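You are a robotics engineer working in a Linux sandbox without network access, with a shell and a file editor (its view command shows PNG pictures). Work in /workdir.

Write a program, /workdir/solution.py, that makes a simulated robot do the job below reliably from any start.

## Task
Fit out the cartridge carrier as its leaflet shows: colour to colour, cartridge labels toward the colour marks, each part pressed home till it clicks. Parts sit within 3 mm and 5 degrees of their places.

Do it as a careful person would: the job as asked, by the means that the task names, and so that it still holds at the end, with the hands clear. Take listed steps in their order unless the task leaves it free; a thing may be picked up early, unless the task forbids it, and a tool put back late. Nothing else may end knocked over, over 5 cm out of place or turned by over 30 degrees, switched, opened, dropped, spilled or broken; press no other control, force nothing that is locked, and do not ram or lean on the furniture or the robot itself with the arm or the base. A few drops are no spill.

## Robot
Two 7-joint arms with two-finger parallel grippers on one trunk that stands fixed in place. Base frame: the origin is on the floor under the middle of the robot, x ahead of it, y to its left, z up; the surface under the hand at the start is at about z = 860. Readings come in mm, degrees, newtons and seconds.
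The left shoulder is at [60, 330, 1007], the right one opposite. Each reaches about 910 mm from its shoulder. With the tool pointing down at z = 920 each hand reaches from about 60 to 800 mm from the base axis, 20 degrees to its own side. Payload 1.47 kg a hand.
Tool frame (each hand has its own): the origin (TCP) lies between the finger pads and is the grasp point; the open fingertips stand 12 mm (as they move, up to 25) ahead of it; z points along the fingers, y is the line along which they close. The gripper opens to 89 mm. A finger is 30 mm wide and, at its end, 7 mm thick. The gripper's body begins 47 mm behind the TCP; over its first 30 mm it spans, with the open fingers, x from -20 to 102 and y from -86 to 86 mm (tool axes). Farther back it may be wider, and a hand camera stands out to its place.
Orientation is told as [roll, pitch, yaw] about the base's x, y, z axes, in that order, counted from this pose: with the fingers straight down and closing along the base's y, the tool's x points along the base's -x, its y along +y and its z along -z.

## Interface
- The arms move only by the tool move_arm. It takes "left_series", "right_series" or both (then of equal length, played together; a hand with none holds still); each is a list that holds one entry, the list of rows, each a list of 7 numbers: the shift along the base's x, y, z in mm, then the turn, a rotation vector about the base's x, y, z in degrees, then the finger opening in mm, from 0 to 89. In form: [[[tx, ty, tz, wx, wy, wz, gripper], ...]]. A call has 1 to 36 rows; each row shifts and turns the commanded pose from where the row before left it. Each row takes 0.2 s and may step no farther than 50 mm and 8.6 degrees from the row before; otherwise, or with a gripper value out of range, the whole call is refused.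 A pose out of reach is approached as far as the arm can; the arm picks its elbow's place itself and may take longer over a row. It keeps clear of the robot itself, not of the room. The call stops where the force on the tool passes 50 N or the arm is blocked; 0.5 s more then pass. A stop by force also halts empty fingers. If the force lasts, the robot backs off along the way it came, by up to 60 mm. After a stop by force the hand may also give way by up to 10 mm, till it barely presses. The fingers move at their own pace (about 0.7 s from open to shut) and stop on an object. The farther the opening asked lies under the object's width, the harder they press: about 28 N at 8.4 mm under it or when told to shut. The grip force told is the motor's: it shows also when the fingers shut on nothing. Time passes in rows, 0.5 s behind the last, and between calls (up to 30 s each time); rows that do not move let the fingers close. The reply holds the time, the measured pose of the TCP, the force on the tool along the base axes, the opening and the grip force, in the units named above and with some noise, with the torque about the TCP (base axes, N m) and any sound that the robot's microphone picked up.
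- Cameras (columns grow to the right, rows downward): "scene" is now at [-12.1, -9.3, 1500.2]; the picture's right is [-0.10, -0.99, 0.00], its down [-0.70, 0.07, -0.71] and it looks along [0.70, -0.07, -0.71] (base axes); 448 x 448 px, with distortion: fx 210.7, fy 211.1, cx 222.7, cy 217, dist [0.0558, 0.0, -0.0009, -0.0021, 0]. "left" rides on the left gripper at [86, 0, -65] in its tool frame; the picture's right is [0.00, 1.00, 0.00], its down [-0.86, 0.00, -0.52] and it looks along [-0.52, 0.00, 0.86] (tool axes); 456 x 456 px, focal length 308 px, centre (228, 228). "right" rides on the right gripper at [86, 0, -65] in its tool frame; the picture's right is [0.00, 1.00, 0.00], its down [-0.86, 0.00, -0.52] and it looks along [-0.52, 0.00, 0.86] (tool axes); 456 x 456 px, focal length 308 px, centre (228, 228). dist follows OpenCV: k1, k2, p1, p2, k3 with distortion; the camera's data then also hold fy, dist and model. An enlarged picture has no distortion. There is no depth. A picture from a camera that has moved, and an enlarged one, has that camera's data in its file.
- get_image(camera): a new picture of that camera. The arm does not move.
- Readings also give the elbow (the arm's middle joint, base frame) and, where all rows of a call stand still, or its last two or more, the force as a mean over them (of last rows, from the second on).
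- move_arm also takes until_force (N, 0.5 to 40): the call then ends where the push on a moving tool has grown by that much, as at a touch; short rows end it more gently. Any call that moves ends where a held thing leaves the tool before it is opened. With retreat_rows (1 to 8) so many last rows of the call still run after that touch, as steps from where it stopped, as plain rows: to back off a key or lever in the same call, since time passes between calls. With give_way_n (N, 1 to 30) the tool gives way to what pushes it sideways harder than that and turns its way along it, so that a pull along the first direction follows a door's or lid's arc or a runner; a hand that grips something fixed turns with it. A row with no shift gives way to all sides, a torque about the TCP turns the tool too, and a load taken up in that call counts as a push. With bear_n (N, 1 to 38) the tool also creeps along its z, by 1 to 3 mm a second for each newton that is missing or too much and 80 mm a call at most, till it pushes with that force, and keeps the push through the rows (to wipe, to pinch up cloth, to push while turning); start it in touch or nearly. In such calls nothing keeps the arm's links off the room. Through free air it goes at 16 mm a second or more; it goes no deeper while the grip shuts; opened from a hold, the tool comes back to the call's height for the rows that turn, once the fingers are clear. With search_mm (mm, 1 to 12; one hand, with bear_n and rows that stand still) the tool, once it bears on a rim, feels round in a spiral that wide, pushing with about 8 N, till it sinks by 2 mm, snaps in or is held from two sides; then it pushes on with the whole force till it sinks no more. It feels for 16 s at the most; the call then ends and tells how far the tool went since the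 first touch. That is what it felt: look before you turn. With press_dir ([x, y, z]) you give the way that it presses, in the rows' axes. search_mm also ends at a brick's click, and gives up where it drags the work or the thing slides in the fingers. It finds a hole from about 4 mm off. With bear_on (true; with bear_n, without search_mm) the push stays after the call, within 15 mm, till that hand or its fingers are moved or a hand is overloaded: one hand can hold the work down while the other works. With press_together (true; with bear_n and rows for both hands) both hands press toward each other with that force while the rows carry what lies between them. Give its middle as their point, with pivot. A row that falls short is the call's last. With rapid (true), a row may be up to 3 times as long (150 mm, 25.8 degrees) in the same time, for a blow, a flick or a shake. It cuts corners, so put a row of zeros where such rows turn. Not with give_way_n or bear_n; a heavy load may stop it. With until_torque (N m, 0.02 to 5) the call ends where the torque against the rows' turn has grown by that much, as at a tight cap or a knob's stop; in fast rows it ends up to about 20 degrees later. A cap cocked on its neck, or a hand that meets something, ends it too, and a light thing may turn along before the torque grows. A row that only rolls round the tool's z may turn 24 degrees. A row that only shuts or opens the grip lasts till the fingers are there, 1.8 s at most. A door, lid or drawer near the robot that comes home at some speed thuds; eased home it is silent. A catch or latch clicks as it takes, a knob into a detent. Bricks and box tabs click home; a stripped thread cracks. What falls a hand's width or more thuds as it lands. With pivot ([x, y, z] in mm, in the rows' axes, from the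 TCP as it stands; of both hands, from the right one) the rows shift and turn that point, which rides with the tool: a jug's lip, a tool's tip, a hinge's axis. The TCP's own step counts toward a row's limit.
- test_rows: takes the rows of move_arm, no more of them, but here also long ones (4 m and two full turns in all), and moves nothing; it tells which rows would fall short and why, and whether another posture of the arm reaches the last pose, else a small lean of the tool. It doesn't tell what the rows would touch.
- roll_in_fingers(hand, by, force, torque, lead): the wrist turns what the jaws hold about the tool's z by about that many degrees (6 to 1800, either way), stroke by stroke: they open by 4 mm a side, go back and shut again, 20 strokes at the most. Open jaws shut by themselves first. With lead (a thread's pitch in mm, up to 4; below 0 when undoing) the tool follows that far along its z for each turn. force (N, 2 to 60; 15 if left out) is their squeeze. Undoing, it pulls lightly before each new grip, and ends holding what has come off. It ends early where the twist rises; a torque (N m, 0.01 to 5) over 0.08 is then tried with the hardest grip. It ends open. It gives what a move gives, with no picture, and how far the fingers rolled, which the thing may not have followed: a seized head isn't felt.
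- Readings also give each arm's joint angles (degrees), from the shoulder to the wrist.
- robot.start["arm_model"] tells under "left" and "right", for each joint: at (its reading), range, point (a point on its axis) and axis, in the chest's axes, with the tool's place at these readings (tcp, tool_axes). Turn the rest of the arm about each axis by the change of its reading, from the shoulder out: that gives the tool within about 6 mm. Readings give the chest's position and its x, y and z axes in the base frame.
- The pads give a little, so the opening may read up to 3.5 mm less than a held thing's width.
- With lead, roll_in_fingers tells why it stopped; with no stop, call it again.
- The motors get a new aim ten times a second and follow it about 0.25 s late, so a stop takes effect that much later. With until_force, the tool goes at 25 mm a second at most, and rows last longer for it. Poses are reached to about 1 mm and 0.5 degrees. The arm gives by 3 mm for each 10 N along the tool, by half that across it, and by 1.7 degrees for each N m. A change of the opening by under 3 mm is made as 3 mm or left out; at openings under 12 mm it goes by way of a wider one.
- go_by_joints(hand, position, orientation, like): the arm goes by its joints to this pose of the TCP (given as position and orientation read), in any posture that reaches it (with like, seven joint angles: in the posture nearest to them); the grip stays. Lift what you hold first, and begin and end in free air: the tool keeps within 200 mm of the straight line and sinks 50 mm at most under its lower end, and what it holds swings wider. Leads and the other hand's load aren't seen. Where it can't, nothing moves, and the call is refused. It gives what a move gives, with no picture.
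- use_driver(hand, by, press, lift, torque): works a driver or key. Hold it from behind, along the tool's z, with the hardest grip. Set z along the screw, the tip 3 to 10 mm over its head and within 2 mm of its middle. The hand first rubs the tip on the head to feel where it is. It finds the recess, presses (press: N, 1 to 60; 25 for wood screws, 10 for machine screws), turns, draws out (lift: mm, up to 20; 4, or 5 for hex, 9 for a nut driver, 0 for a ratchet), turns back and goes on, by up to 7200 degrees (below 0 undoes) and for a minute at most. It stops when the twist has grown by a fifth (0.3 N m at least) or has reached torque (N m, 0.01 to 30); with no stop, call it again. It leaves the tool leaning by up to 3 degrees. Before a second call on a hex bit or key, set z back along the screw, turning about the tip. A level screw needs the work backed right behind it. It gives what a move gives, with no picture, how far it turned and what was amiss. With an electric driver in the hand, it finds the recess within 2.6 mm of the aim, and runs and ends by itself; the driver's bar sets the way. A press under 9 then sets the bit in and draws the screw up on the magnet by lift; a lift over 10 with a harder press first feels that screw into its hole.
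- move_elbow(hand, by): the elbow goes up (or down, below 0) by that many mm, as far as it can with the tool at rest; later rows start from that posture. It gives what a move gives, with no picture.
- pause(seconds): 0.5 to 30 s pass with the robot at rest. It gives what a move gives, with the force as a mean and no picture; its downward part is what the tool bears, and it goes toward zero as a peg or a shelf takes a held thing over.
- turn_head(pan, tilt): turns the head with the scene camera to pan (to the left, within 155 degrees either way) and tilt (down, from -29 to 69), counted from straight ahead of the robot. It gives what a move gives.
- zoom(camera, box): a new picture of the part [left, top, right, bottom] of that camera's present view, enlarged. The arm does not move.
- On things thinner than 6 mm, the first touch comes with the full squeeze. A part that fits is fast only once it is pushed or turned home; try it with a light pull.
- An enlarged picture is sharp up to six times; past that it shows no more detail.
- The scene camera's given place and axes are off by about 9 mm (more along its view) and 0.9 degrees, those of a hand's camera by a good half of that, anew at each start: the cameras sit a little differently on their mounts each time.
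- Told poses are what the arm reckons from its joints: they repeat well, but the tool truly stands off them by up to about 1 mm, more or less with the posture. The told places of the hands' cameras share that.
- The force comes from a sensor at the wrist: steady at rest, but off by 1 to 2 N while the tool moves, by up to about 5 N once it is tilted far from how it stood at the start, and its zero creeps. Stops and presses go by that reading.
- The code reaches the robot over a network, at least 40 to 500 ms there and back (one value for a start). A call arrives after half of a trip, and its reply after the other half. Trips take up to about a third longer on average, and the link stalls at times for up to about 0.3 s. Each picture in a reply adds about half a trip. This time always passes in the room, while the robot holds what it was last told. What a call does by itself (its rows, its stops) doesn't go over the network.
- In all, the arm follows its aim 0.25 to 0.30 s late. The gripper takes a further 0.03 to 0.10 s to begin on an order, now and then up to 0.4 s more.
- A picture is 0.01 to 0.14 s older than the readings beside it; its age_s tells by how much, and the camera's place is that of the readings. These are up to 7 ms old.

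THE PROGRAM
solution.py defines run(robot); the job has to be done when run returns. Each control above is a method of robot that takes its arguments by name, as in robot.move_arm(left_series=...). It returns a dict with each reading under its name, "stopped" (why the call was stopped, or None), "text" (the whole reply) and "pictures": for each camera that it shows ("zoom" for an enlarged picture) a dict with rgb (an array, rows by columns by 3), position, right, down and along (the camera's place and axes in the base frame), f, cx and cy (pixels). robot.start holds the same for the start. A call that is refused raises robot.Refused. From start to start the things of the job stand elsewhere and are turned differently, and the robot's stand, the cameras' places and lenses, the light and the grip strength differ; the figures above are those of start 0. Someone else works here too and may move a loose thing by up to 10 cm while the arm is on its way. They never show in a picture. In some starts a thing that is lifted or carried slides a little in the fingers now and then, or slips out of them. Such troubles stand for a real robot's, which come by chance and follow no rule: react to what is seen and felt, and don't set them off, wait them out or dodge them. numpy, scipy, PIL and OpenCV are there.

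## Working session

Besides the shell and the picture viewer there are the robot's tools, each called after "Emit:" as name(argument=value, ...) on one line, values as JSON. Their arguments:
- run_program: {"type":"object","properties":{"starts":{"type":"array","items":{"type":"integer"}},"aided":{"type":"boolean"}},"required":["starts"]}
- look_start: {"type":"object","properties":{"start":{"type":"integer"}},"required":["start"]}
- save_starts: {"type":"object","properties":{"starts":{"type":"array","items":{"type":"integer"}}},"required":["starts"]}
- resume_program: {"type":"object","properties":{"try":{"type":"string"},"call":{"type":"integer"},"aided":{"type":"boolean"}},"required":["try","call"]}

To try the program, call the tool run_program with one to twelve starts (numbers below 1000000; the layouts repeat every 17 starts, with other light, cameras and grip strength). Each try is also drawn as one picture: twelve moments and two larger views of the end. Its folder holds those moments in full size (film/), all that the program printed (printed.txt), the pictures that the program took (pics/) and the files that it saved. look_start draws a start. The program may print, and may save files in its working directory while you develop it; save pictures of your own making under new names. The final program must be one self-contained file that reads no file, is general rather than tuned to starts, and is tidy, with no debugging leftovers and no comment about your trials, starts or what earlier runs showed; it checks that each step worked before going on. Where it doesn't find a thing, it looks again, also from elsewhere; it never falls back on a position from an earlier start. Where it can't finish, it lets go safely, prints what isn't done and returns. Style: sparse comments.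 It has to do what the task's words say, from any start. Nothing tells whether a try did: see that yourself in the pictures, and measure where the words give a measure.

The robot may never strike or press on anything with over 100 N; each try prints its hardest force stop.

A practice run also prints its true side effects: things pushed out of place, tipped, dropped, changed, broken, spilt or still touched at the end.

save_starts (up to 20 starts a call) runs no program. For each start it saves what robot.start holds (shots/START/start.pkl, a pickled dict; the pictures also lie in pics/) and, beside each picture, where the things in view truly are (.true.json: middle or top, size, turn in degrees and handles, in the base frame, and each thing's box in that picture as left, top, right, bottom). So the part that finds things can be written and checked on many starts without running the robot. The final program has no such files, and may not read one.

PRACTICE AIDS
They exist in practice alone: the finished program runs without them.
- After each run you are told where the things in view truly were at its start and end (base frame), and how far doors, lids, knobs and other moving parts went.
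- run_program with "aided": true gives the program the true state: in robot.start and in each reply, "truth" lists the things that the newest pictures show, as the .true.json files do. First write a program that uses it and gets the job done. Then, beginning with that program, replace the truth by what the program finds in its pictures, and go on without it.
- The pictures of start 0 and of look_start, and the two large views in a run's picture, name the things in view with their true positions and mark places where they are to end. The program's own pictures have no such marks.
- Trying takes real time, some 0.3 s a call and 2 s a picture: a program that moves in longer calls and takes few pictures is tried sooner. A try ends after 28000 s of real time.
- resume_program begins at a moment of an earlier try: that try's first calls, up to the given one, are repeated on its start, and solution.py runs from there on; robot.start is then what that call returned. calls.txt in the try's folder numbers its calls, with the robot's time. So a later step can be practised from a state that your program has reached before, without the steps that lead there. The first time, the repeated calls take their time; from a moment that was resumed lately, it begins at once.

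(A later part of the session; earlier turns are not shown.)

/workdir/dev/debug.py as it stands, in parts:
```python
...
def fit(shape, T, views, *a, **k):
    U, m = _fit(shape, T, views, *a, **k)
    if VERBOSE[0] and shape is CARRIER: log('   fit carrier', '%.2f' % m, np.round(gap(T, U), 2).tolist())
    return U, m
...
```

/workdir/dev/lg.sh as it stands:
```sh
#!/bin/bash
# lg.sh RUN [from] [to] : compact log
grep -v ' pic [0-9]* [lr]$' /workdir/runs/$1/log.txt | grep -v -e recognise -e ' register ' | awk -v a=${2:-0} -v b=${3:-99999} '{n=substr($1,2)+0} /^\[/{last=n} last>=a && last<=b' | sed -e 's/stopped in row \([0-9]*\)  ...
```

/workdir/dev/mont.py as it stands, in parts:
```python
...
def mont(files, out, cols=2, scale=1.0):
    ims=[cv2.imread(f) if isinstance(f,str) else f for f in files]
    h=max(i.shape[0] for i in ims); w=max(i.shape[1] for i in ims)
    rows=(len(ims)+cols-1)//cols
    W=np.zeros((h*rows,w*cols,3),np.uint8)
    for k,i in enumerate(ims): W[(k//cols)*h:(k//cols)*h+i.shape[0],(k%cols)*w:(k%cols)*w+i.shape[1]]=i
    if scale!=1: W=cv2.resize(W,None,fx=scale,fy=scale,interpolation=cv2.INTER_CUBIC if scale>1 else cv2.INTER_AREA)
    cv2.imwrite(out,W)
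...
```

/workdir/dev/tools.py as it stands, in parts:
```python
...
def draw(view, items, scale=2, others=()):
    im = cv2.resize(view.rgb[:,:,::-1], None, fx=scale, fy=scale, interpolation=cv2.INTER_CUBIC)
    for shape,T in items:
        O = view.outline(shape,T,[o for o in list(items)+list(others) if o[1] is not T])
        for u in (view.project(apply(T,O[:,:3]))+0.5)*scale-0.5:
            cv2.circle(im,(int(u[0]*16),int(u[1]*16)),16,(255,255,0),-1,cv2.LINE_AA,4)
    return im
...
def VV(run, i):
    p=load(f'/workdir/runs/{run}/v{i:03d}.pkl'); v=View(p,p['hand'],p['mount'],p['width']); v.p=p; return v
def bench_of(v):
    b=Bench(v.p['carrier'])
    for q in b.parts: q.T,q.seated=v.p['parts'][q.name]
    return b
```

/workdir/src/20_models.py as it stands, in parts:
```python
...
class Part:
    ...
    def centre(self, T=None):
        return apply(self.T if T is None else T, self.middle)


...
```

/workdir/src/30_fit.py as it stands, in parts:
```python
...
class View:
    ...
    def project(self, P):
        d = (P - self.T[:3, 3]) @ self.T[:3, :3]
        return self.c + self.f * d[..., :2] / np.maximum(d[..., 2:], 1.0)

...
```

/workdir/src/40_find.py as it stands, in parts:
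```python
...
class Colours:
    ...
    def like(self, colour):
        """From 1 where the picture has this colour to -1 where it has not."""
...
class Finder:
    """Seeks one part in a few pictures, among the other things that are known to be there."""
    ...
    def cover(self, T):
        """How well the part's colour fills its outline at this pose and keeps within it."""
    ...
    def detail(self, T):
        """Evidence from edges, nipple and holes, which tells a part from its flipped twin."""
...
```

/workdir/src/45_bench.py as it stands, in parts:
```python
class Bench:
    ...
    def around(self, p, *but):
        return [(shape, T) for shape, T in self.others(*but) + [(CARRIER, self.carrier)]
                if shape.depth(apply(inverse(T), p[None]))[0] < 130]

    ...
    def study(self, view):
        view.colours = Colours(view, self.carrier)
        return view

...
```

```bash
cd /workdir; cat src/45_bench.py src/50_arm.py src/60_plan.py
```

```text
class Bench:
    """What is known to lie where."""

    def __init__(self, carrier):
        self.carrier = carrier
        self.table = carrier[2, 3] + TABLE_TOP
        self.parts = kit()
        self.cloths = []

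    def level(self, P):
        return self.table - TABLE_TOP * (off_board(apply(inverse(self.carrier), P)) < 0)

    def levels(self, p, radius):
        out = off_board(apply(inverse(self.carrier), p))
        return [self.table - TABLE_TOP] * int(out < radius) + [self.table] * int(out > -radius)

    def pose(self, part):
        return self.carrier @ part.seat if part.seated else part.T

    def others(self, *but):
        placed = [(p.shape, self.pose(p)) for p in self.parts if p not in but and self.pose(p) is not None]
        return placed + [(cloth, self.carrier) for cloth in self.cloths]

    def around(self, p, *but):
        return [(shape, T) for shape, T in self.others(*but) + [(CARRIER, self.carrier)]
                if shape.depth(apply(inverse(T), p[None]))[0] < 130]

    def neighbours(self, part, reach):
        """The loose parts near this one, the nearest first."""
        loose = [(norm(p.centre() - part.centre()), p) for p in self.parts if p is not part and not p.seated and p.T is not None]
        return [p for far, p in sorted(loose, key=first) if far < reach]

    def lay_flat(self, part, T):
        """The pose with a face that nearly lies on the ground laid right on it."""
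        i = np.abs(T[2, :3]).argmax()
        up = T[:3, i] * np.sign(T[2, i])
        if up[2] < 0.998 or (part.kind == 'connector' and i != 2):
            return T
        R = turn(np.degrees(np.cross(up, Z))) @ T[:3, :3]
        flat = frame(R, part.centre(T) - R @ part.middle)
        corners = apply(flat, part.shape.corners)
        drop = (corners[:, 2] - self.level(corners)).min()
        return shifted(flat, -drop * Z) if abs(drop) < 2 else T

    def study(self, view):
        view.colours = Colours(view, self.carrier)
        return view

    def find_cloths(self, views):
        xs, ys = np.arange(-360, 220, 5), np.arange(-620, 620, 5)
        grid = apply(self.carrier, np.stack(np.meshgrid(xs, ys, [4], indexing='ij'), -1)[:, :, 0])
        seen = teal = 0
        for v in views:
            uv = v.project(grid)
            k = sample(v.colours.open, uv) * v.within(uv)
            seen, teal = seen + k, teal + k * sample(np.uint8(v.colours.cloth), uv)
        count, labels, stats, _ = cv2.connectedComponentsWithStats(np.uint8(teal > 0.4 * seen))
        self.cloths = []
        for i in [i for i in range(1, count) if stats[i, 4] > 80]:
            hull = cv2.fillConvexPoly(np.zeros(labels.shape, np.uint8), cv2.convexHull(cv2.findNonZero(np.uint8(labels == i))), 1)
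            boxes = []
            for top, inset in ((20, 1), (55, 11)):
                inner = cv2.erode(hull, np.ones((inset, inset), np.uint8))
                for j in range(0, len(xs), 4):
                    y = ys[inner[j:j + 4].any(0)]
                    if len(y):
                        boxes.append((xs[j] - 5, xs[j] + 20, y[0] - 6, y[-1] + 6, TABLE_TOP, top))
            self.cloths.append(Shape(boxes, step=4))

    def search(self, part, views):
        """Looks for the part all over these pictures."""
        best = 0.25, None
        for p, radius in Finder(part, views, self.others(part)).glimpses(self.table + 3):
            rays = [unit(v.T[:3, 3] - p) for v in views]
            rank = [v.scale(p) * v.clear(p[None] + 5 * Z, [(CARRIER, self.carrier)])[0] * (0.4 if ray[2] > 0.975 else 1)
                    for v, ray in zip(views, rays)]
            use = [views[i] for i in np.argsort(rank)[::-1][:3] if rank[i] > 0]
            if use and best[0] < 0.62:
                finder = Finder(part, use, self.around(p, part))
                best = max(best, finder.recognise(p, radius, self.levels(p, 12)), key=first)
        part.T = best[1]
        return best[0]

    def take_stock(self, views):
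        loose = [p for p in self.parts if not p.seated]
        for part in loose:
            part.T = None
        for part in sorted(loose, key=lambda p: (p.kind == 'connector', p.colour in ('black', 'grey'), -p.size[0] * p.size[1])):
            self.search(part, views)


# ---------------------------------------------------------------- arms

class Trouble(Exception):
    """A step went wrong in a way that a fresh look and another go may mend."""


class Kinematics:
    REST = np.radians([20, 10, 0, 90, 0, 85, 0])
    WEIGHT = np.array([0.5, 0.5, 0.8, 0.2, 0.8, 0.3, 0.2])

    def __init__(self, model, chest):
        self.at, self.limit = np.radians(model['at']), np.radians(model['range'])
        self.point = apply(chest, model['point'])
        self.axis = unit(np.array(model['axis']) @ chest[:3, :3].T)
        self.tool = chest @ frame(Rotation.from_matrix(np.array(model['tool_axes']).T).as_matrix(), model['tcp'])
        self.cross = np.array([np.cross(np.eye(3), a) for a in self.axis])

    def forward(self, q):
        """Tool poses, joint points and joint axes for rows of joint angles."""
        n = len(q)
        R, t = np.tile(np.eye(3), (n, 1, 1)), np.zeros((n, 3))
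        P, A, T = np.zeros((n, 7, 3)), np.zeros((n, 7, 3)), np.tile(np.eye(4), (n, 1, 1))
        for j, K in enumerate(self.cross):
            d = (q[:, j] - self.at[j])[:, None, None]
            P[:, j], A[:, j] = R @ self.point[j] + t, R @ self.axis[j]
            R = R @ (np.eye(3) + np.sin(d) * K + (1 - np.cos(d)) * (K @ K))
            t = P[:, j] - R @ self.point[j]
        T[:, :3, :3], T[:, :3, 3] = R, t
        return T @ self.tool, P, A

    def descend(self, goals, q, rounds=36):
        middle, half = self.limit.mean(1), np.ptp(self.limit, axis=1) / 2
        for i in range(rounds):
            T, P, A = self.forward(q)
            twist = Rotation.from_matrix(goals[:, :3, :3] @ T[:, :3, :3].transpose(0, 2, 1)).as_rotvec()
            e = np.c_[(goals - T)[:, :3, 3] / 300, twist]
            Jt = np.concatenate([np.cross(A, T[:, None, :3, 3] - P) / 300, A], 2)
            J = Jt.transpose(0, 2, 1)
            ease = -(0.5 * ((q - middle) / half) ** 7 + 0.25 * self.WEIGHT * (q - self.REST)) * (i < rounds - 7)
            dq = Jt @ np.linalg.solve(J @ Jt + 2e-3 * np.eye(6), e[..., None] - J @ ease[..., None])
            dq = dq[..., 0] + ease
            q = np.clip(q + dq / np.maximum(1, 2 * np.abs(dq).max(1))[:, None], *self.limit.T)
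        return q, 300 * norm(e), P

    def solve(self, goals, bench):
        """The easiest posture for each tool pose, and its cost (infinite where there is none)."""
        seeds = self.REST + np.radians([[0, 0, 0, 0, a, 0, b] for a in (-50, 50) for b in (-120, 0, 120)])
        n, m = len(goals), len(seeds)
        q, miss, P = self.descend(np.repeat(goals, m, 0), np.tile(seeds, (n, 1)))
        room = np.degrees(np.minimum(q - self.limit[:, 0], self.limit[:, 1] - q))
        cost = (self.WEIGHT * (q - self.REST) ** 2).sum(1) + (np.maximum(40 - room, 0) ** 2).sum(1) / 150
        bad = (miss > 2) | (room.min(1) < 12) | (q[:, 3] < 0.6) | (np.abs(q[:, 5]) < 0.25)
        wrist = P[:, 5]
        bad |= (P[:, 3, 2] < bench.table + 200) | (wrist[:, 2] < bench.table + 105) | (wrist[:, 0] < 235)
        bad |= apply(inverse(bench.carrier), P[:, 4:])[..., 0].max(1) > SHELF.lo[0, 0] - 50
        cost = np.where(bad, np.inf, cost).reshape(n, m)
        best = np.arange(n), cost.argmin(1)
        return q.reshape(n, m, 7)[best], cost[best]


class Arm:
    def __init__(self, robot, hand):
        self.robot, self.hand = robot, hand
        self.side = 1 if hand == 'left' else -1
        chest = frame(np.array(robot.start['chest axes']).T, robot.start['chest position'])
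        self.kin = Kinematics(robot.start['arm_model'][hand], chest)
        self.mount = np.eye(4)
        self.asked = 89.0
        self.load = None
        self.read(robot.start)

    def read(self, reply):
        roll, pitch, yaw = reply[self.hand + '_orientation']
        self.T = frame(tool_axes(yaw, pitch, roll), reply[self.hand + '_position'])
        self.q = np.radians(reply[self.hand + '_joint angles'])
        self.width, self.force = reply[self.hand + '_width'], np.array(reply[self.hand + '_ft_force'])
        if self.load and self.width < self.load.width - 6:
            self.let_go()
            raise Trouble('it slipped out of the fingers')
        return reply

    def let_go(self):
        if self.load:
            self.load.part.T, self.load = self.T @ self.load.held, None

    def play(self, steps, **options):
        rows = [[*map(float, s), float(self.asked)] for s in steps]
        for i in range(0, len(rows), 36):
            reply = self.read(self.robot.move_arm(**{self.hand + '_series': [rows[i:i + 36]]}, **options))
            if reply['stopped']:
                break
        return reply

    def follow(self, poses, step=35.0, rest=0, **options):
        steps, last = [], self.T
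        for T in poses:
            d = gap(last, T)
            n = int(max(norm(d[:3]) / step, norm(d[3:]) / 8)) + 1
            steps += [d / n] * n
            last = T
        return self.play(steps + [np.zeros(6)] * rest, **options)

    def go(self, poses):
        """A move through free air."""
        return self.follow(poses, step=30 if self.load else 45)

    def shapes(self):
        """The hand and what it holds, with their poses in the tool's axes."""
        if not self.load:
            return [(hand(max(self.asked, self.width)), np.eye(4))]
        corners = self.load.part.shape.corners
        return [(hand(self.width), np.eye(4)), (Shape([np.c_[corners.min(0), corners.max(0)].ravel()]), self.load.held)]

    def at(self, T):
        miss = gap(self.T, T)
        return norm(miss[:3]) < 3 and norm(miss[3:]) < 2

    def reach(self, poses, bench):
        """Postures for the way in to each of these poses, and their costs."""
        q, cost = self.kin.solve(np.array(poses), bench)
        q, miss, _ = self.kin.descend(np.array([way_in(T)[0] for T in poses]), q, 12)
        return q, np.where((miss < 2) & (q[:, 3] > 0.5), cost, np.inf)

    def spin_to(self, q):
        """How far the tool turns about the vertical on the way to this posture."""
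        yaws = np.unwrap([lean_and_yaw(T)[1] for T in self.kin.forward(np.linspace(self.q, q, 16))[0]], period=360)
        return yaws[-1] - yaws[0]

    def grip(self, opening):
        self.let_go()
        self.asked = float(np.clip(opening, 0, 89))
        return self.play([np.zeros(6)] * 2)

    def by_joints(self, T, q):
        angles = Rotation.from_matrix(T[:3, :3] @ DOWN).as_euler('xyz', degrees=True)
        return self.read(self.robot.go_by_joints(hand=self.hand, position=T[:3, 3].tolist(),
                                                 orientation=angles.tolist(), like=np.degrees(q).tolist()))

    def picture(self, zoom=1.0, at=None):
        """A picture enlarged so many times, about the point at or else above the fingers."""
        size = int(456 / min(max(zoom, 1), 6))
        centre = np.array([228.0, 0.0])
        if at is not None:
            d = apply(inverse(self.T @ CAMERA @ self.mount), at)
            centre = 228 + 308 * d[:2] / max(d[2], 1)
        left, top = (int(v) for v in np.clip(centre - size / 2, 0, 456 - size))
        if size == 456:
            picture = self.robot.get_image(camera=self.hand)['pictures'][self.hand]
        else:
            picture = self.robot.zoom(camera=self.hand, box=[left, top, left + size, top + size])['pictures']['zoom']
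        return View(picture, self.hand, self.mount, self.width)


# ---------------------------------------------------------------- planning

# How each kind of part is held to be fitted: the camera's side, the width, and where the fingertips' middle lies.
FITTING = {'head': (X, 44, (0, 0, 9)), 'sensor': (-Y, 16, (0, 0, 11.5)), 'cartridge': (-Y, 50, (0, -7, 26)),
           'connector': (-Y, 13, (0, -3, 3)), 'bar': (-Y, 14, (0, 6.5, 7))}
LOWEST_TOOL = 24


def lean_and_yaw(T):
    lean = unit(np.cross(-Z, T[:3, 2])) * np.degrees(np.arccos(np.clip(-T[2, 2], -1, 1)))
    R = turn(-lean) @ T[:3, :3] @ DOWN
    return lean, np.degrees(np.arctan2(R[1, 0], R[0, 0]))


def way_in(T):
    """Poses that lead to T: along the fingers, then straight down."""
    return [shifted(T, 25 * Z - 50 * T[:3, 2]), shifted(T, 25 * Z), T]


def straight(start, end, spin):
    """Poses on a straight line, whose turn about the vertical comes nearest to spin degrees."""
    (lean0, yaw0), (lean1, yaw1) = lean_and_yaw(start), lean_and_yaw(end)
    yaw1 += 360 * np.round((spin - yaw1 + yaw0) / 360)
    n = int(max(norm(gap(start, end)[:3]) / 28, (abs(yaw1 - yaw0) + norm(lean1 - lean0)) / 7.5)) + 2
    ends = np.r_[lean0, yaw0, start[:3, 3]], np.r_[lean1, yaw1, end[:3, 3]]
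    return [frame(turn(x[:3]) @ tool_axes(x[3]), x[4:]) for x in np.linspace(*ends, n)]


class Room:
    """Points on everything that a hand has to keep off."""

    def __init__(self, bench, *but):
        self.bench, self.back = bench, inverse(bench.carrier)
        fixed = np.vstack([CARRIER.skin[CARRIER.skin[:, 2] > 2], NEST.skin, RIM.skin])
        self.things = np.vstack([apply(T, s.skin) for s, T in bench.others(*but) + [(CARRIER, bench.carrier)]])
        self.points = np.vstack([apply(bench.carrier, np.r_[fixed, SHELF_EDGE]), self.things])

    def clearance(self, shape, T, most=12.0):
        corners = apply(T, shape.corners)
        near = ((self.points > corners.min(0) - most) & (self.points < corners.max(0) + most)).all(1)
        P = apply(inverse(T), self.points[near])
        for lo, hi in zip(shape.lo, shape.hi):
            most = min(most, np.maximum(lo - P, P - hi).max(1).min(initial=most))
        return min(most, SHELF.depth(apply(self.back, corners)).min())

    def height(self, shape, T):
        corners = apply(T, shape.corners)
        return (corners[:, 2] - self.bench.level(corners)).min()

    def route(self, shapes, path, least):
        """The path drawn back from the shelf and lifted over everything, and so high over the ground at least."""
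        poses = []
        for T in path:
            far = max(apply(self.back @ T @ H, s.corners)[:, 0].max() for s, H in shapes) - SHELF.lo[0, 0] + 12
            T = shifted(T, -max(far, 0) * self.bench.carrier[:3, 0])
            T = shifted(T, max(least - min(self.height(s, T @ H) for s, H in shapes), 0) * Z)
            for _ in range(15):
                if min(self.clearance(s, T @ H) for s, H in shapes) < 10:
                    T = shifted(T, 8 * Z)
            poses.append(T)
        z = np.pad([T[2, 3] for T in poses], 1, 'edge')
        poses = [shifted(T, (max(z[i:i + 3]) - T[2, 3]) * Z) for i, T in enumerate(poses)]
        return poses[:1] + poses + poses[-1:]


class Grasp:
    """A tool pose on a part: to 'fit' it, to 'stand' it up or to 'shift' it elsewhere."""

    def __init__(self, aim, part, pose, T, width, cost=0.0):
        self.aim, self.part, self.T, self.width, self.cost = aim, part, T, width, cost
        self.held = inverse(T) @ pose
        self.opening = self.arm = self.q = None


def jaw_lines(part):
    """The level lines along which the jaws can close, each with the width there and the points to be covered."""
    R = part.T[:3, :3]
    if part.kind != 'connector':
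        skin = (part.shape if part.kind == 'head' else part.face).skin
        sides = [(R[:, i], np.ptp(skin[:, i]), np.abs(skin - part.middle)[:, i]) for i in range(3) if abs(R[2, i]) < 0.3]
        return [(s * y, width, apply(part.T, skin[out > width / 2 - 0.1]))
                for y, width, out in sides for s in (1, -1) if width < 60]
    body, ends = apply(part.T, np.linspace(Z, 13 * Z, 13)), apply(part.T, [0 * Z, 25 * Z])
    if R[2, 2] > 0.9:
        return [(turn(Z, a) @ X, 13, body) for a in range(0, 360, 30)]
    lines = [(unit(np.cross(Z, R[:, 2])), 13, body)] + [(unit(R[:, 2] * [1, 1, 0]), 25, ends)] * int(abs(R[2, 2]) < 0.2)
    return [(s * y, width, core) for y, width, core in lines for s in (1, -1)]


def side_grasps(aim, part, bench, line, lean, offsets, cost):
    """Grasps along a jaw line, from as deep as the ground allows upward, whose pads hold enough of the part."""
    y, width, core = line
    over, depth, enough = (0.6, 1.8, 0.6) if part.kind == 'connector' else (1.5, 4.5, 0.03)
    side = unit(np.cross(Z, y))
    R = turn(y, -lean) @ np.column_stack([side, y, np.cross(side, y)])
    corners = np.array([(a, b * (width / 2 + 12), 0) for a in (-15, 15) for b in (-1, 1)]) @ R.T
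    grasps = []
    for offset in offsets:
        tips = core.mean(0) + offset * side
        drop = min((tips[2] + corners[:, 2] - bench.level(tips + corners)).min() - over, tips[2] - core[:, 2].max() + 20)
        for rise in (0, 3.5, 7, 10.5):
            T = frame(R, tips - (drop - rise) * Z - tip(width) * R[:, 2])
            P = apply(inverse(T), core)
            share = ((np.abs(P[:, 0]) < (10 if len(core) == 2 else 13.5)) & (P[:, 2] < tip(width) - depth)).mean()
            if share > enough:
                grasps.append(Grasp(aim, part, part.T, T, width, cost + abs(offset) / 10 + rise / 7 - 2 * share))
    return grasps


def fitting_grasps(part, bench):
    camera, width, tips = FITTING[part.kind]
    hold = frame(np.column_stack([camera, np.cross(-Z, camera), -Z]), tips + tip(width) * Z)
    if part.T[2, 2] > 0.97:
        for yaw in range(0, 360, {'cartridge': 360, 'connector': 30}.get(part.kind, 180)):
            pose = part.T @ frame(turn(Z, yaw))
            yield [Grasp('fit', part, pose, pose @ hold, width)]


def standing_grasps(part, bench):
    """Grasps of a lying part with the camera toward its top, so that it stands once the tool lies low."""
    up = part.T[:3, 2]
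    lean = LOWEST_TOOL - np.degrees(np.arcsin(np.clip(up[2], -1, 1))) * (up[2] > -0.9)
    for line in jaw_lines(part) if up[2] < 0.9 else ():
        if up[2] < -0.9 or unit(np.cross(Z, line[0])) @ up > 0.7:
            if part.kind == 'connector':
                options = [(np.clip(lean, -10, most), (8.5, 11), (10 - most) / 8) for most in (10, 6)]
            else:
                offsets = (4, 10, 16) if part.kind == 'cartridge' else (3.5,)
                options = [(lean + more, offsets, abs(more) / 10) for more in (1, -5, 10)]
            yield from (side_grasps('stand', part, bench, line, *option) for option in options)


def shifting_grasps(part, bench):
    offsets = (0, 5, -5, 9, -9, 14, -14, 20, -20) + (40, -40, 60, -60) * (part.kind == 'bar')
    for line in jaw_lines(part):
        for lean in (0, 12, -12, 25, -25, 45, -45):
            yield side_grasps('shift', part, bench, line, lean, offsets, abs(lean) / 30 + 2 * (len(line[2]) == 2))


def freest(grasps, room):
    """The best of these grasps that the open hand gets to without touching anything."""
    best = None
    for g in sorted(grasps, key=lambda g: g.cost):
        if best and g.cost >= best.cost:
            break
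        for spare in (14, 9, 6):
            g.opening = round(g.width) + spare
            shape = hand(g.opening)
            margin = room.clearance(shape, g.T, 6)
            if margin > 1.2:
                break
        skin = g.part.shape.skin
        if margin > 1.2 and room.height(shape, g.T) > 0.2 \
                and hand(g.width).depth(apply(g.held, skin[skin[:, 2] > 45])).min(initial=9) > 1 \
                and min(room.clearance(shape, T, 6) for T in [shifted(g.T, 10 * Z)] + way_in(g.T)[:2]) > 1.2:
            g.cost += (6 - margin) / 3 + (14 - spare) / 4
            best = g if best is None or g.cost < best.cost else best
    return best


def choose_grasp(part, room, arms, aims=('fit', 'stand', 'shift')):
    """The grasp that brings the part furthest on. The last of the arms does the fitting."""
    for aim in aims:
        groups = {'fit': fitting_grasps, 'stand': standing_grasps, 'shift': shifting_grasps}[aim](part, room.bench)
        free, options = [g for group in groups for g in [freest(group, room)] if g], []
        for arm in (arms[-1:] if aim == 'fit' else arms) if free else ():
            q, cost = arm.reach([g.T for g in free], room.bench)
            options += [(c + g.cost, g, arm, q) for c, g, q in zip(cost, free, q) if np.isfinite(c)]
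        if options:
            _, grasp, arm, q = min(options, key=first)
            grasp.arm, grasp.q = arm, q
            return grasp


def setting_axes(grasp):
    """The tool's axes, but for a turn about the vertical, in which the held part is to be let go."""
    R = grasp.T[:3, :3]
    rest = R @ grasp.held[:3, :3]
    if grasp.aim == 'stand':
        up = rest[:, 2] if rest[2, 2] > -0.9 else unit(R[:, 0] * [1, 1, 0])
        return turn(Y, 90 - max(np.degrees(np.arcsin(-R[:, 2] @ up)), LOWEST_TOOL)) @ DOWN
    i = np.abs(rest[2]).argmax()
    if grasp.part.kind == 'connector' and i != 2:
        return R
    return turn(np.degrees(np.cross(rest[:, i] * np.sign(rest[2, i]), Z))) @ R


def set_on(grasp, R, p):
    """The tool's pose with these axes that sets the held part on the point p."""
    pose = frame(R) @ grasp.held
    return frame(R, p - np.r_[grasp.part.centre(pose)[:2], apply(pose, grasp.part.shape.corners)[:, 2].min()])


def choose_place(grasp, room, arms):
    """A free spot, well in from the table's edge, from which the next grasp goes on: tool pose, posture and spot."""
    bench, part, R = room.bench, grasp.part, setting_axes(grasp)
    grid = np.array([(x, y, 0) for x in (-260, -225, -195, -105, -70, -35, 0, 35) for y in range(-285, 320, 30)])
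    spots, radius = apply(bench.carrier, grid), part.size.max() / 2
    spots[:, 2] = bench.level(spots)
    free = np.array([norm((room.things - p)[:, :2]).min() for p in spots]) - radius
    worth = np.maximum(65 - free, 0) / 12 + norm(spots - grasp.T[:3, 3]) / 150 + np.maximum(-grid[:, 0] - 100, 0) / 50
    usable = np.flatnonzero((free > 20) & (np.abs(off_board(grid)) > radius + 12))
    best = usable[np.argsort(worth[usable])]
    best = np.r_[best[:8], best[8::3][:16]]
    options = [(set_on(grasp, turn(Z, yaw) @ R, spots[i]), i) for i in best for yaw in range(0, 360, 30)]
    q, cost = grasp.arm.reach([T for T, _ in options], bench)
    cost += worth[[i for _, i in options]] + np.abs(q - grasp.q).sum(1) / 5
    shape, places = hand(grasp.width + 20), []
    for k in np.argsort(cost)[:np.isfinite(cost).sum()]:
        T, i = options[k]
        if min(room.clearance(shape, U) for U in way_in(T)) > 8 and room.height(shape, T) > -1 and len(places) < 25:
            places.append((T, q[k], spots[i]))
            then = copy.copy(part)
            then.T = T @ grasp.held
            if grasp.aim == 'stand' and part.kind == 'connector':
                then.T = frame(None, spots[i])
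            if choose_grasp(then, room, arms, ('fit', 'stand')):
                return places[-1]
    if not places:
        raise Trouble('there is no room to put it')
    return places[0]


def choose_drag(part, room, arms):
    """An arm, its pose and posture with the shut fingertips on the part, and a shift toward free room."""
    skin = apply(part.T, part.shape.skin)
    top = skin[skin[:, 2] > skin[:, 2].max() - 1.5].mean(0)
    ahead = unit(part.T[:3, 2 if part.T[2, 2] < 0.9 else 0] * [1, 1, 0])
    ways = [turn(Z, a) @ ahead * length for length in (15, 30) for a in range(0, 360, 180 if part.kind == 'connector' else 45)]
    nearest = KDTree(room.points)
    way = max(ways, key=lambda d: min(nearest.query(skin + s * d)[0].min() / s for s in (0.33, 0.67, 1)))
    poses, options = [], []
    for R in [turn(Y, -lean) @ tool_axes(yaw) for lean in (0, 14) for yaw in range(0, 360, 30)]:
        tries = [frame(R, top + R @ [aside, 0, -tip(0)]) for aside in (0, 6, -6, 10, -10)]
        poses += [T for T in tries if min(room.clearance(hand(0), shifted(T, d)) for d in (25 * Z, 0, way / 2, way)) > 1.5][:1]
    for arm in arms if poses else ():
        q, cost = arm.reach(poses, room.bench)
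        options += [(c + norm(apply(T, tip(0) * Z) - top) / 3 + 10 * T[0, 2], arm, T, q) for c, T, q in zip(cost, poses, q) if np.isfinite(c)]
    if not options:
        raise Trouble('there is no way to take it')
    return *min(options, key=first)[1:], way
```

```bash
cd /workdir; cat dev/debug.py dev/tools.py dev/build.sh dev/resume.sh; ls runs/014_start5 runs/014_start5/pics | head -30
```

```text
# ---- debug wrapper (dev only)
import pickle, time, traceback
np.set_printoptions(suppress=True, precision=1, linewidth=200)
LOG = open('log.txt', 'w'); N = [0]; T0 = time.time(); CALLS = [0]; SIM=[0]
def log(*a): print('[%d %.0f]' % (CALLS[0], SIM[0]), *a, file=LOG, flush=True)
class Spy:
    def __init__(s, r): s.r = r; s.start = r.start; s.Refused = r.Refused
    def __getattr__(s, k):
        f = getattr(s.r, k)
        def g(**a):
            try: out = f(**a)
            except s.Refused as e: log('   REFUSED', k, str(e)[:200]); raise
            CALLS[0] += 1; SIM[0] = out.get('time', SIM[0])
            if k == 'move_arm' and (out['stopped'] or 'heard' in out['text'] or 'short' in out['text'] or VERBOSE[0]):
                h = 'left' if 'left_series' in a else 'right'
                extra = [l for l in out['text'].splitlines() if not l.startswith(('left_', 'right_', 'chest', 'head,', 'head pan', 'time', 'left joints', 'right joints', 'truth'))]
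                log('   move', h[0], {x: a[x] for x in a if 'series' not in x}, np.array(out[h + '_position']), 'F', np.array(out[h + '_ft_force']), 'w', out[h + '_width'], '|', ' '.join(extra)[:260])
            TR[0] = out.get('truth', TR[0]) if out.get('pictures') else TR[0]
            if k == 'go_by_joints': log('   by_joints', a['hand'], np.array(a['position']))
            return out
        return g
VERBOSE = [False]; TR = [None]
def tname(p): return {'head':'print head','sensor':'strip sensor','bar':'clamp bar'}.get(p.kind) or (p.colour+(' tube connector' if p.kind=='connector' else ' cartridge'))
def true_of(part, T):
    th = TR[0]; th = th.get('things', th) if isinstance(th, dict) else th
    for t in th or []:
        if t['name'] == tname(part): return 'true-est %s tilt %s/%.0f' % (np.array(t['centre']) - apply(T, Z * part.size[2] / 2), t.get('tilt'), np.degrees(np.arccos(np.clip(T[2, 2], -1, 1))))
    return ''
def show(x):
    if isinstance(x, Part): return x.name
    if isinstance(x, Arm): return x.hand
    if isinstance(x, Grasp): return '<%s %s %s w%d o%s at %s lean %.0f yaw %.0f>' % (x.aim, x.part.name, x.arm and x.arm.hand, x.width, x.opening, x.T[:3, 3], norm(lean_and_yaw(x.T)[0]), lean_and_yaw(x.T)[1])
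    if isinstance(x, np.ndarray) and x.shape == (4, 4): return 'T%s z%s' % (x[:3, 3], np.round(x[:3, 2], 2).tolist())
    if isinstance(x, (tuple, list)): return '(' + ', '.join(show(v) for v in x[:6]) + ')'
    if isinstance(x, (float, np.floating)): return '%.2f' % x
    if isinstance(x, (Room, View)): return ''
    return str(x)
def trace(owner, name, pre=False, post=True, verbose=False):
    f = getattr(owner, name) if not isinstance(owner, dict) else owner[name]
    def g(*a, **k):
        b = a if isinstance(owner, dict) else a[1:]
        if pre: log(name, *[show(x) for x in b])
        old = VERBOSE[0]; VERBOSE[0] = verbose or old
        try: r = f(*a, **k)
        except Trouble as e:
            if not getattr(e, 'told', 0): log('TROUBLE in', name, e); e.told = 1
            raise
        finally: VERBOSE[0] = old
        if post: log(' ', name, *([] if pre else [show(x) for x in b if isinstance(x, Part)]), '->', show(r))
        return r
    if isinstance(owner, dict): owner[name] = g
    else: setattr(owner, name, g)
def snapshot():
    j = JOB[0]; b = j.bench
    return dict(mounts={a.hand: a.mount for a in j.arms}, asked={a.hand: a.asked for a in j.arms}, working=j.working and j.working.hand,
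                carrier=b.carrier, parts={p.name: (p.T, p.seated) for p in b.parts}, cloths=[np.stack([c.lo, c.hi], 2).reshape(-1, 6) for c in b.cloths],
                load={a.hand: a.load and dict(aim=a.load.aim, part=a.load.part.name, T=a.load.T, width=a.load.width, held=a.load.held) for a in j.arms})
def restore(j, s):
    b = j.bench; b.carrier = s['carrier']; b.table = b.carrier[2, 3] + TABLE_TOP
    b.cloths = [Shape(c, step=4) for c in s['cloths']]
    for p in b.parts: p.T, p.seated = s['parts'][p.name]
    for a in j.arms:
        a.mount, a.asked, l = s['mounts'][a.hand], s['asked'][a.hand], s['load'][a.hand]
        if a.hand == s['working']: j.working = a
        if l:
            a.load = Grasp(l['aim'], next(p for p in b.parts if p.name == l['part']), np.eye(4), l['T'], l['width']); a.load.held, a.load.arm = l['held'], a
_picture = Arm.picture
def picture(self, *a, **k):
    v = _picture(self, *a, **k); N[0] += 1
    b = JOB[0].bench
    pickle.dump(dict(rgb=v.rgb, position=v.told[:3,3], right=v.told[:3,0], down=v.told[:3,1], along=v.told[:3,2], f=v.f, cx=v.c[0]+.5, cy=v.c[1]+.5, hand=self.hand, width=self.width, T=self.T, mount=self.mount, carrier=b.carrier, truth=TR[0], call=CALLS[0], state=snapshot(), load=self.load and (self.load.part.name, self.load.held, self.load.aim), parts={p.name: (p.T, p.seated) for p in b.parts}), open('v%03d.pkl' % N[0], 'wb'))
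    log('   pic', N[0], self.hand[0]); return v
Arm.picture = picture
_fit = fit
def fit(shape, T, views, *a, **k):
    U, m = _fit(shape, T, views, *a, **k)
    if VERBOSE[0] and shape is CARRIER: log('   fit carrier', '%.2f' % m, np.round(gap(T, U), 2).tolist())
    return U, m
_sh = sight_held
def sight_held(shape, held, view):
    m, H = _sh(shape, held, view); part = next(p for p in JOB[0].bench.parts if p.shape is shape)
    log('   held pic', N[0], '%.2f' % m, part.centre(H) - part.centre(held), gap(held, H)[3:], true_of(part, view.tool @ H)); return m, H
_ins = Job.inspect
def inspect(self, part):
    r = _ins(self, part); log('  inspect', part.name, r, 'pic', N[0], part.centre(), np.round(part.T[:3, 2], 1).tolist(), true_of(part, part.T)); return r
Job.inspect = inspect
_read = Arm.read
def read(self, reply):
    load = getattr(self, 'load', None)
    try: return _read(self, reply)
    except Trouble: log('  SLIP', load.part.name, load.aim, 'part at', load.part.centre(), 'tool y', np.round(self.T[:3,1],2).tolist(), 'z', np.round(self.T[:3,2],2).tolist(), 'secs since grip %.1f' % (SIM[0] - GRIP[0])); raise
    finally:
        if not load: GRIP[0] = SIM[0]
Arm.read = read; GRIP = [0]
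_press = Job.press
def press(self, grasp, goal):
    r = _press(self, grasp, goal); log('  PRESS', grasp.part.name, r, 'off goal', gap(goal, grasp.arm.T)); return r
Job.press = press
for n in ('find_board', 'blocker'): trace(Job, n)
for n in ('survey', 'locate', 'pick', 'put_down', 'travel', 'recover', 'drag'): trace(Job, n, n != 'travel', False)
trace(Job, 'advance', False, False)
trace(Job, 'insert', True, False, True)
trace(Finder, 'recognise'); trace(Bench, 'search')
for n in ('register', 'sight_fingers', 'choose_place'): trace(globals(), n)
JOB = [None]
def MAIN(job): job.run()
def run(robot):
    JOB[0] = job = Job(Spy(robot))
    try: MAIN(job)
    except Exception: log(traceback.format_exc()); print(traceback.format_exc()[-400:])
    print('seated', sum(p.seated for p in job.bench.parts), 'calls', CALLS[0], 'sim', SIM[0], 'real %.0f' % (time.time() - T0))
import pickle, glob, sys, json, time
np.set_printoptions(suppress=True, precision=2, linewidth=200)
def load(f): return pickle.load(open(f,'rb'))
def draw(view, items, scale=2, others=()):
    im = cv2.resize(view.rgb[:,:,::-1], None, fx=scale, fy=scale, interpolation=cv2.INTER_CUBIC)
    for shape,T in items:
        O = view.outline(shape,T,[o for o in list(items)+list(others) if o[1] is not T])
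        for u in (view.project(apply(T,O[:,:3]))+0.5)*scale-0.5:
            cv2.circle(im,(int(u[0]*16),int(u[1]*16)),16,(255,255,0),-1,cv2.LINE_AA,4)
    return im
sys.path.insert(0,'/workdir/dev')
from mont import mont
class Fake:
    def __init__(s, n=0): s.start=load(f'/workdir/shots/{n}/start.pkl')
def V(f, M=None):
    p=load(f); return View(p,p['hand'],np.eye(4) if M is None else M[p['hand']],p['width'])
def truth(s):
    T={}
    for c in ('scene','left','right'):
        for t in json.load(open(f'/workdir/shots/{s}/pics/000_{c}.true.json'))['things']: T.setdefault(t['name'],t)
    return T
def tname(p): return {'head':'print head','sensor':'strip sensor','bar':'clamp bar'}.get(p.kind) or (p.colour+(' tube connector' if p.kind=='connector' else ' cartridge'))
def VV(run, i):
    p=load(f'/workdir/runs/{run}/v{i:03d}.pkl'); v=View(p,p['hand'],p['mount'],p['width']); v.p=p; return v
def bench_of(v):
    b=Bench(v.p['carrier'])
    for q in b.parts: q.T,q.seated=v.p['parts'][q.name]
    return b
#!/bin/bash
cd /workdir; if [ "$1" = final ]; then cat src/*.py > solution.py; else cat src/*.py dev/debug.py $1 > solution.py; fi; python3 -c "import ast;ast.parse(open('solution.py').read())"; wc -l solution.py
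#!/bin/bash
# resume.sh RUN PIC BODYFILE : build a solution.py that restores the state at that picture and runs BODY (def go(job)); prints the call number
cd /workdir; python3 - "$@" <<'P'
import sys,pickle,base64
run,pic,body=sys.argv[1:4]
p=pickle.load(open(f'runs/{run}/v{int(pic):03d}.pkl','rb'))
s=p.get('state') or dict(mounts={'left':p['mount'],'right':p['mount']},asked={h:(0 if p['load'] and h==p['hand'] else 89) for h in ('left','right')},working=p['hand'],carrier=p['carrier'],parts=p['parts'],cloths=[],load={'left':None,'right':None})
open('/tmp/extra.py','w').write(f"import base64\nSTATE=pickle.loads(base64.b64decode({base64.b64encode(pickle.dumps(s))!r}))\n"+open(body).read()+f"\ndef MAIN(job):\n    restore(job, STATE); CALLS[0]={p.get('call',0)}; go(job)\n")
print('resume at call',p.get('call'))
P
dev/build.sh /tmp/extra.py >/dev/null
cat src/*.py dev/debug.py /tmp/extra.py > solution.py
runs/014_start5:
calls.txt
film
film.png
log.txt
pics
printed.txt
solution.py
v001.pkl
v002.pkl
v003.pkl
v004.pkl
v005.pkl
v006.pkl
v007.pkl
v008.pkl
v009.pkl
v010.pkl
v011.pkl
v012.pkl
v013.pkl
v014.pkl
v015.pkl
v016.pkl
v017.pkl
v018.pkl
v019.pkl
v020.pkl
v021.pkl
v022.pkl
```

```bash
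cd /workdir; for s in 5 10; do echo == $s; W=170 dev/lg.sh 014_start$s | grep -v search | head -60; done
```

```text
== 5
[4 15] find_board -> ([532.9 -60.6 866. ], -0.69)
[8 24] sight_fingers -> (0.62, [ 0.1 33.7 114.2])
[17 55] by_joints left [ 330. 420. 1120.]
[22 64] sight_fingers -> (0.81, [ -1.9 27.3 110. ])
[29 86] by_joints right [ 507.2 -63.5 1074. ]
[31 87] survey
[52 146] locate amber head
[57 174] inspect amber head True pic 20 [ 587.8 -256.6 873.7] [-0.0, 0.0, 1.0] true-est [-0.8 -1.4 0.3] tilt 0/0
[57 174] pick <fit amber head right w44 o58 at [ 587.8 -256.6 898.2] lean 0 yaw 139>
[59 177] TROUBLE in pick it is not where it was
[59 177] recover
[60 179] locate amber head
[64 187] inspect amber head True pic 23 [ 587.8 -256.7 873.7] [-0.0, 0.0, 1.0] true-est [-0.8 -1.3 0.3] tilt 0/0
[64 187] pick <fit amber head right w44 o58 at [ 587.8 -256.7 898.2] lean 0 yaw 139>
[66 192] TROUBLE in pick it is not where it was
[66 192] recover
[67 194] locate amber head
[71 202] inspect amber head True pic 26 [ 587.7 -256.7 873.7] [-0.0, 0.0, 1.0] true-est [-0.7 -1.3 0.3] tilt 0/0
[71 202] pick <fit amber head right w44 o58 at [ 587.7 -256.7 898.2] lean 0 yaw 139>
[73 208] TROUBLE in pick it is not where it was
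[73 208] recover
[74 210] locate amber head
[78 218] inspect amber head True pic 29 [ 588. -257. 873.7] [-0.0, 0.0, 1.0] true-est [-1. -1. 0.3] tilt 0/0
[78 218] pick <fit amber head right w44 o58 at [ 588. -257. 898.2] lean 0 yaw 139>
[80 223] TROUBLE in pick it is not where it was
[80 223] recover
[81 225] locate amber head
[85 233] inspect amber head True pic 32 [ 587.8 -256.8 873.7] [-0.0, 0.0, 1.0] true-est [-0.8 -1.2 0.3] tilt 0/0
[85 233] pick <fit amber head right w44 o58 at [ 587.8 -256.8 898.2] lean 0 yaw 139>
[87 238] TROUBLE in pick it is not where it was
[87 238] recover
[88 240] locate amber head
[92 248] inspect amber head True pic 35 [ 588. -256.8 873.7] [-0.0, 0.0, 1.0] true-est [-1. -1.2 0.3] tilt 0/0
[92 248] pick <fit amber head right w44 o58 at [ 588. -256.8 898.2] lean 0 yaw 139>
[94 254] TROUBLE in pick it is not where it was
[94 254] recover
[95 256] locate amber head
[99 264] inspect amber head True pic 38 [ 587.8 -256.7 873.7] [-0.0, 0.0, 1.0] true-est [-0.8 -1.3 0.3] tilt 0/0
[99 264] pick <fit amber head right w44 o58 at [ 587.8 -256.7 898.2] lean 0 yaw 139>
[101 269] TROUBLE in pick it is not where it was
[101 269] recover
[102 271] locate amber head
[106 279] inspect amber head True pic 41 [ 587.7 -256.8 873.7] [-0.0, 0.0, 1.0] true-est [-0.7 -1.2 0.3] tilt 0/0
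[106 279] pick <fit amber head right w44 o58 at [ 587.7 -256.8 898.2] lean 0 yaw 139>
[108 284] TROUBLE in pick it is not where it was
[108 284] recover
[109 287] locate amber head
[113 294] inspect amber head True pic 44 [ 588. -256.8 873.7] [-0.0, 0.0, 1.0] true-est [-1. -1.2 0.3] tilt 0/0
[113 294] pick <fit amber head right w44 o58 at [ 588. -256.8 898.2] lean 0 yaw 139>
[115 300] TROUBLE in pick it is not where it was
[115 300] recover
[116 302] locate amber head
[120 310] inspect amber head True pic 47 [ 587.9 -256.8 873.7] [-0.0, 0.0, 1.0] true-est [-0.9 -1.2 0.3] tilt 0/0
[120 310] pick <fit amber head right w44 o58 at [ 587.9 -256.8 898.2] lean 0 yaw 139>
[122 315] TROUBLE in pick it is not where it was
== 10
[4 15] find_board -> ([516. -54. 866.], 0.00)
[8 22] sight_fingers -> (0.62, [ 5.6 34.7 102.2])
[19 56] sight_fingers -> (0.82, [ 0.6 32.8 119.5])
[25 74] survey
[39 115] by_joints left [ 607.4 -1.7 1093. ]
[49 134] locate amber head
[53 154] inspect amber head True pic 20 [688.2 93.6 867.9] [-0.0, -0.0, 1.0] true-est [ 0.8 -1.6 0.1] tilt 0/0
[53 154] choose_place -> (T[375.1 -18.9 889.1] z[0.38, -0.19, -0.91], [ 0.6 -0.3 0.3 2.5 -0.2 0.5 0.6], [376. -19.3 859.9])
[53 154] pick <shift amber head left w44 o58 at [687.3 93.6 889.1] lean 25 yaw -177>
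[55 162] TROUBLE in pick it is not where it was
[55 162] recover
[56 163] locate amber head
[60 173] inspect amber head True pic 23 [688.1 93.5 867.9] [0.0, -0.0, 1.0] true-est [ 0.9 -1.5 0.1] tilt 0/0
[60 173] choose_place -> (T[375.1 -18.9 889.1] z[0.38, -0.19, -0.91], [ 0.6 -0.3 0.3 2.5 -0.2 0.5 0.6], [376. -19.3 859.9])
[60 173] pick <shift amber head left w44 o58 at [687.2 93.5 889.1] lean 25 yaw -177>
[62 180] TROUBLE in pick it is not where it was
[62 180] recover
[63 182] locate amber head
[67 192] inspect amber head True pic 26 [688.2 93.6 867.9] [-0.0, -0.0, 1.0] true-est [ 0.8 -1.6 0.1] tilt 0/0
[67 192] choose_place -> (T[375.1 -18.9 889.1] z[0.38, -0.19, -0.91], [ 0.6 -0.3 0.3 2.5 -0.2 0.5 0.6], [376. -19.3 859.9])
[67 192] pick <shift amber head left w44 o58 at [687.2 93.6 889.1] lean 25 yaw -177>
[69 199] TROUBLE in pick it is not where it was
[69 199] recover
[70 200] locate amber head
[74 211] inspect amber head True pic 29 [688.3 93.6 867.9] [-0.0, -0.0, 1.0] true-est [ 0.7 -1.6 0.1] tilt 0/0
[74 211] choose_place -> (T[375.1 -18.9 889.1] z[0.38, -0.19, -0.91], [ 0.6 -0.3 0.3 2.5 -0.2 0.5 0.6], [376. -19.3 859.9])
[74 211] pick <shift amber head left w44 o58 at [687.3 93.6 889.1] lean 25 yaw -177>
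[76 217] TROUBLE in pick it is not where it was
[76 217] recover
[77 219] locate amber head
[81 228] inspect amber head True pic 32 [688.2 93.6 867.9] [-0.0, -0.0, 1.0] true-est [ 0.8 -1.6 0.1] tilt 0/0
[81 228] choose_place -> (T[375.1 -18.9 889.1] z[0.38, -0.19, -0.91], [ 0.6 -0.3 0.3 2.5 -0.2 0.5 0.6], [376. -19.3 859.9])
[81 228] pick <shift amber head left w44 o58 at [687.2 93.6 889.1] lean 25 yaw -177>
[83 235] TROUBLE in pick it is not where it was
[83 235] recover
[84 237] locate amber head
[88 247] inspect amber head True pic 35 [688.1 93.6 867.9] [-0.0, -0.0, 1.0] true-est [ 0.9 -1.6 0.1] tilt 0/0
[88 247] choose_place -> (T[375.1 -18.9 889.1] z[0.38, -0.19, -0.91], [ 0.6 -0.3 0.3 2.5 -0.2 0.5 0.6], [376. -19.3 859.9])
[88 247] pick <shift amber head left w44 o58 at [687.2 93.5 889.1] lean 25 yaw -177>
[90 254] TROUBLE in pick it is not where it was
[90 254] recover
[91 255] locate amber head
[95 265] inspect amber head True pic 38 [688.2 93.7 867.9] [-0.0, -0.0, 1.0] true-est [ 0.8 -1.7 0.1] tilt 0/0
[95 265] choose_place -> (T[375.1 -18.9 889.1] z[0.38, -0.19, -0.91], [ 0.6 -0.3 0.3 2.5 -0.2 0.5 0.6], [376. -19.3 859.9])
[95 265] pick <shift amber head left w44 o58 at [687.2 93.7 889.1] lean 25 yaw -177>
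[97 272] TROUBLE in pick it is not where it was
[97 272] recover
[98 274] locate amber head
[102 283] inspect amber head True pic 41 [688.3 93.5 867.9] [-0.0, -0.0, 1.0] true-est [ 0.7 -1.5 0.1] tilt 0/0
[102 283] choose_place -> (T[375.1 -18.9 889.1] z[0.38, -0.19, -0.91], [ 0.6 -0.3 0.3 2.5 -0.2 0.5 0.6], [376. -19.3 859.9])
[102 283] pick <shift amber head left w44 o58 at [687.3 93.4 889.1] lean 25 yaw -177>
[104 290] TROUBLE in pick it is not where it was
[104 290] recover
[105 292] locate amber head
[109 301] inspect amber head True pic 44 [688.3 93.5 867.9] [-0.0, -0.0, 1.0] true-est [ 0.7 -1.5 0.1] tilt 0/0
[109 301] choose_place -> (T[375.1 -18.9 889.1] z[0.38, -0.19, -0.91], [ 0.6 -0.3 0.3 2.5 -0.2 0.5 0.6], [376. -19.3 859.9])
[109 301] pick <shift amber head left w44 o58 at [687.4 93.4 889.1] lean 25 yaw -177>
[111 308] TROUBLE in pick it is not where it was
[111 308] recover
[112 310] locate amber head
```

```bash
cd /workdir; cat dev/mont.py; cat dev/t.sh; cat > /tmp/a.py <<'E'
ims=[]
for run,i in (('014_start5',21),('014_start10',21)):
    v=VV(run,i); b=bench_of(v); part=b.parts[0]; b.study(v)
    p=part.centre(); f=Finder(part,[v],b.around(p,part))
    T=fit(part.shape,part.T,[v],[2,2,.3,.3,.3,1],f.others)[0]
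    print(f.cover(T),f.detail(T),part.centre(T)-p)
    ims+= [draw(v,[(part.shape,T)],1), cv2.cvtColor(np.uint8(f.like[0]*127+128),cv2.COLOR_GRAY2BGR)]
    uv=v.project(p+8*Z).astype(int); print(v.colours.hsv[uv[1]-20,uv[0]], v.colours.tone[uv[1]-20,uv[0]], v.rgb[uv[1]-20,uv[0]])
mont(ims,4)
E
dev/t.sh /tmp/a.py
```

```text
import sys, cv2, numpy as np
def mont(files, out, cols=2, scale=1.0):
    ims=[cv2.imread(f) if isinstance(f,str) else f for f in files]
    h=max(i.shape[0] for i in ims); w=max(i.shape[1] for i in ims)
    rows=(len(ims)+cols-1)//cols
    W=np.zeros((h*rows,w*cols,3),np.uint8)
    for k,i in enumerate(ims): W[(k//cols)*h:(k//cols)*h+i.shape[0],(k%cols)*w:(k%cols)*w+i.shape[1]]=i
    if scale!=1: W=cv2.resize(W,None,fx=scale,fy=scale,interpolation=cv2.INTER_CUBIC if scale>1 else cv2.INTER_AREA)
    cv2.imwrite(out,W)
if __name__=='__main__':
    mont(sys.argv[3:], '/workdir/m.png', int(sys.argv[1]), float(sys.argv[2]))
#!/bin/bash
# run a dev script with all sources
cd /workdir; cat src/*.py dev/tools.py "$1" > /tmp/t_$$.py; shift; OMP_NUM_THREADS=1 OPENBLAS_NUM_THREADS=1 python3 /tmp/t_$$.py "$@"; rm /tmp/t_$$.py
-0.4422735691070557 -0.03588059880129389 [-0.38 -0.15 -0.08]
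[ 60.98   0.03 233.06] 2.7656693 [254 233 209]
-0.37550604343414307 0.1320953303326084 [-0.24 -0.07 -0.49]
[ 38.74   0.04 237.71] 3.2137153 [249 234 211]Traceback (most recent call last):
  File "/tmp/t_3477.py", line 1543, in <module>
    mont(ims,4)
    ~~~~^^^^^^^
  File "/workdir/dev/mont.py", line 9, in mont
    cv2.imwrite(out,W)
    ~~~~~~~~~~~^^^^^^^
cv2.error: OpenCV(4.12.0) :-1: error: (-5:Bad argument) in function 'imwrite'
> Overload resolution failed:
>  - Expected 'filename' to be a str or path-like object
>  - Expected 'filename' to be a str or path-like object
```

```bash
cd /workdir; sed -i "s/^mont(ims,4)/mont(ims,'m.png',4)/" /tmp/a.py; dev/t.sh /tmp/a.py >/dev/null
```

```text
(no output)
```

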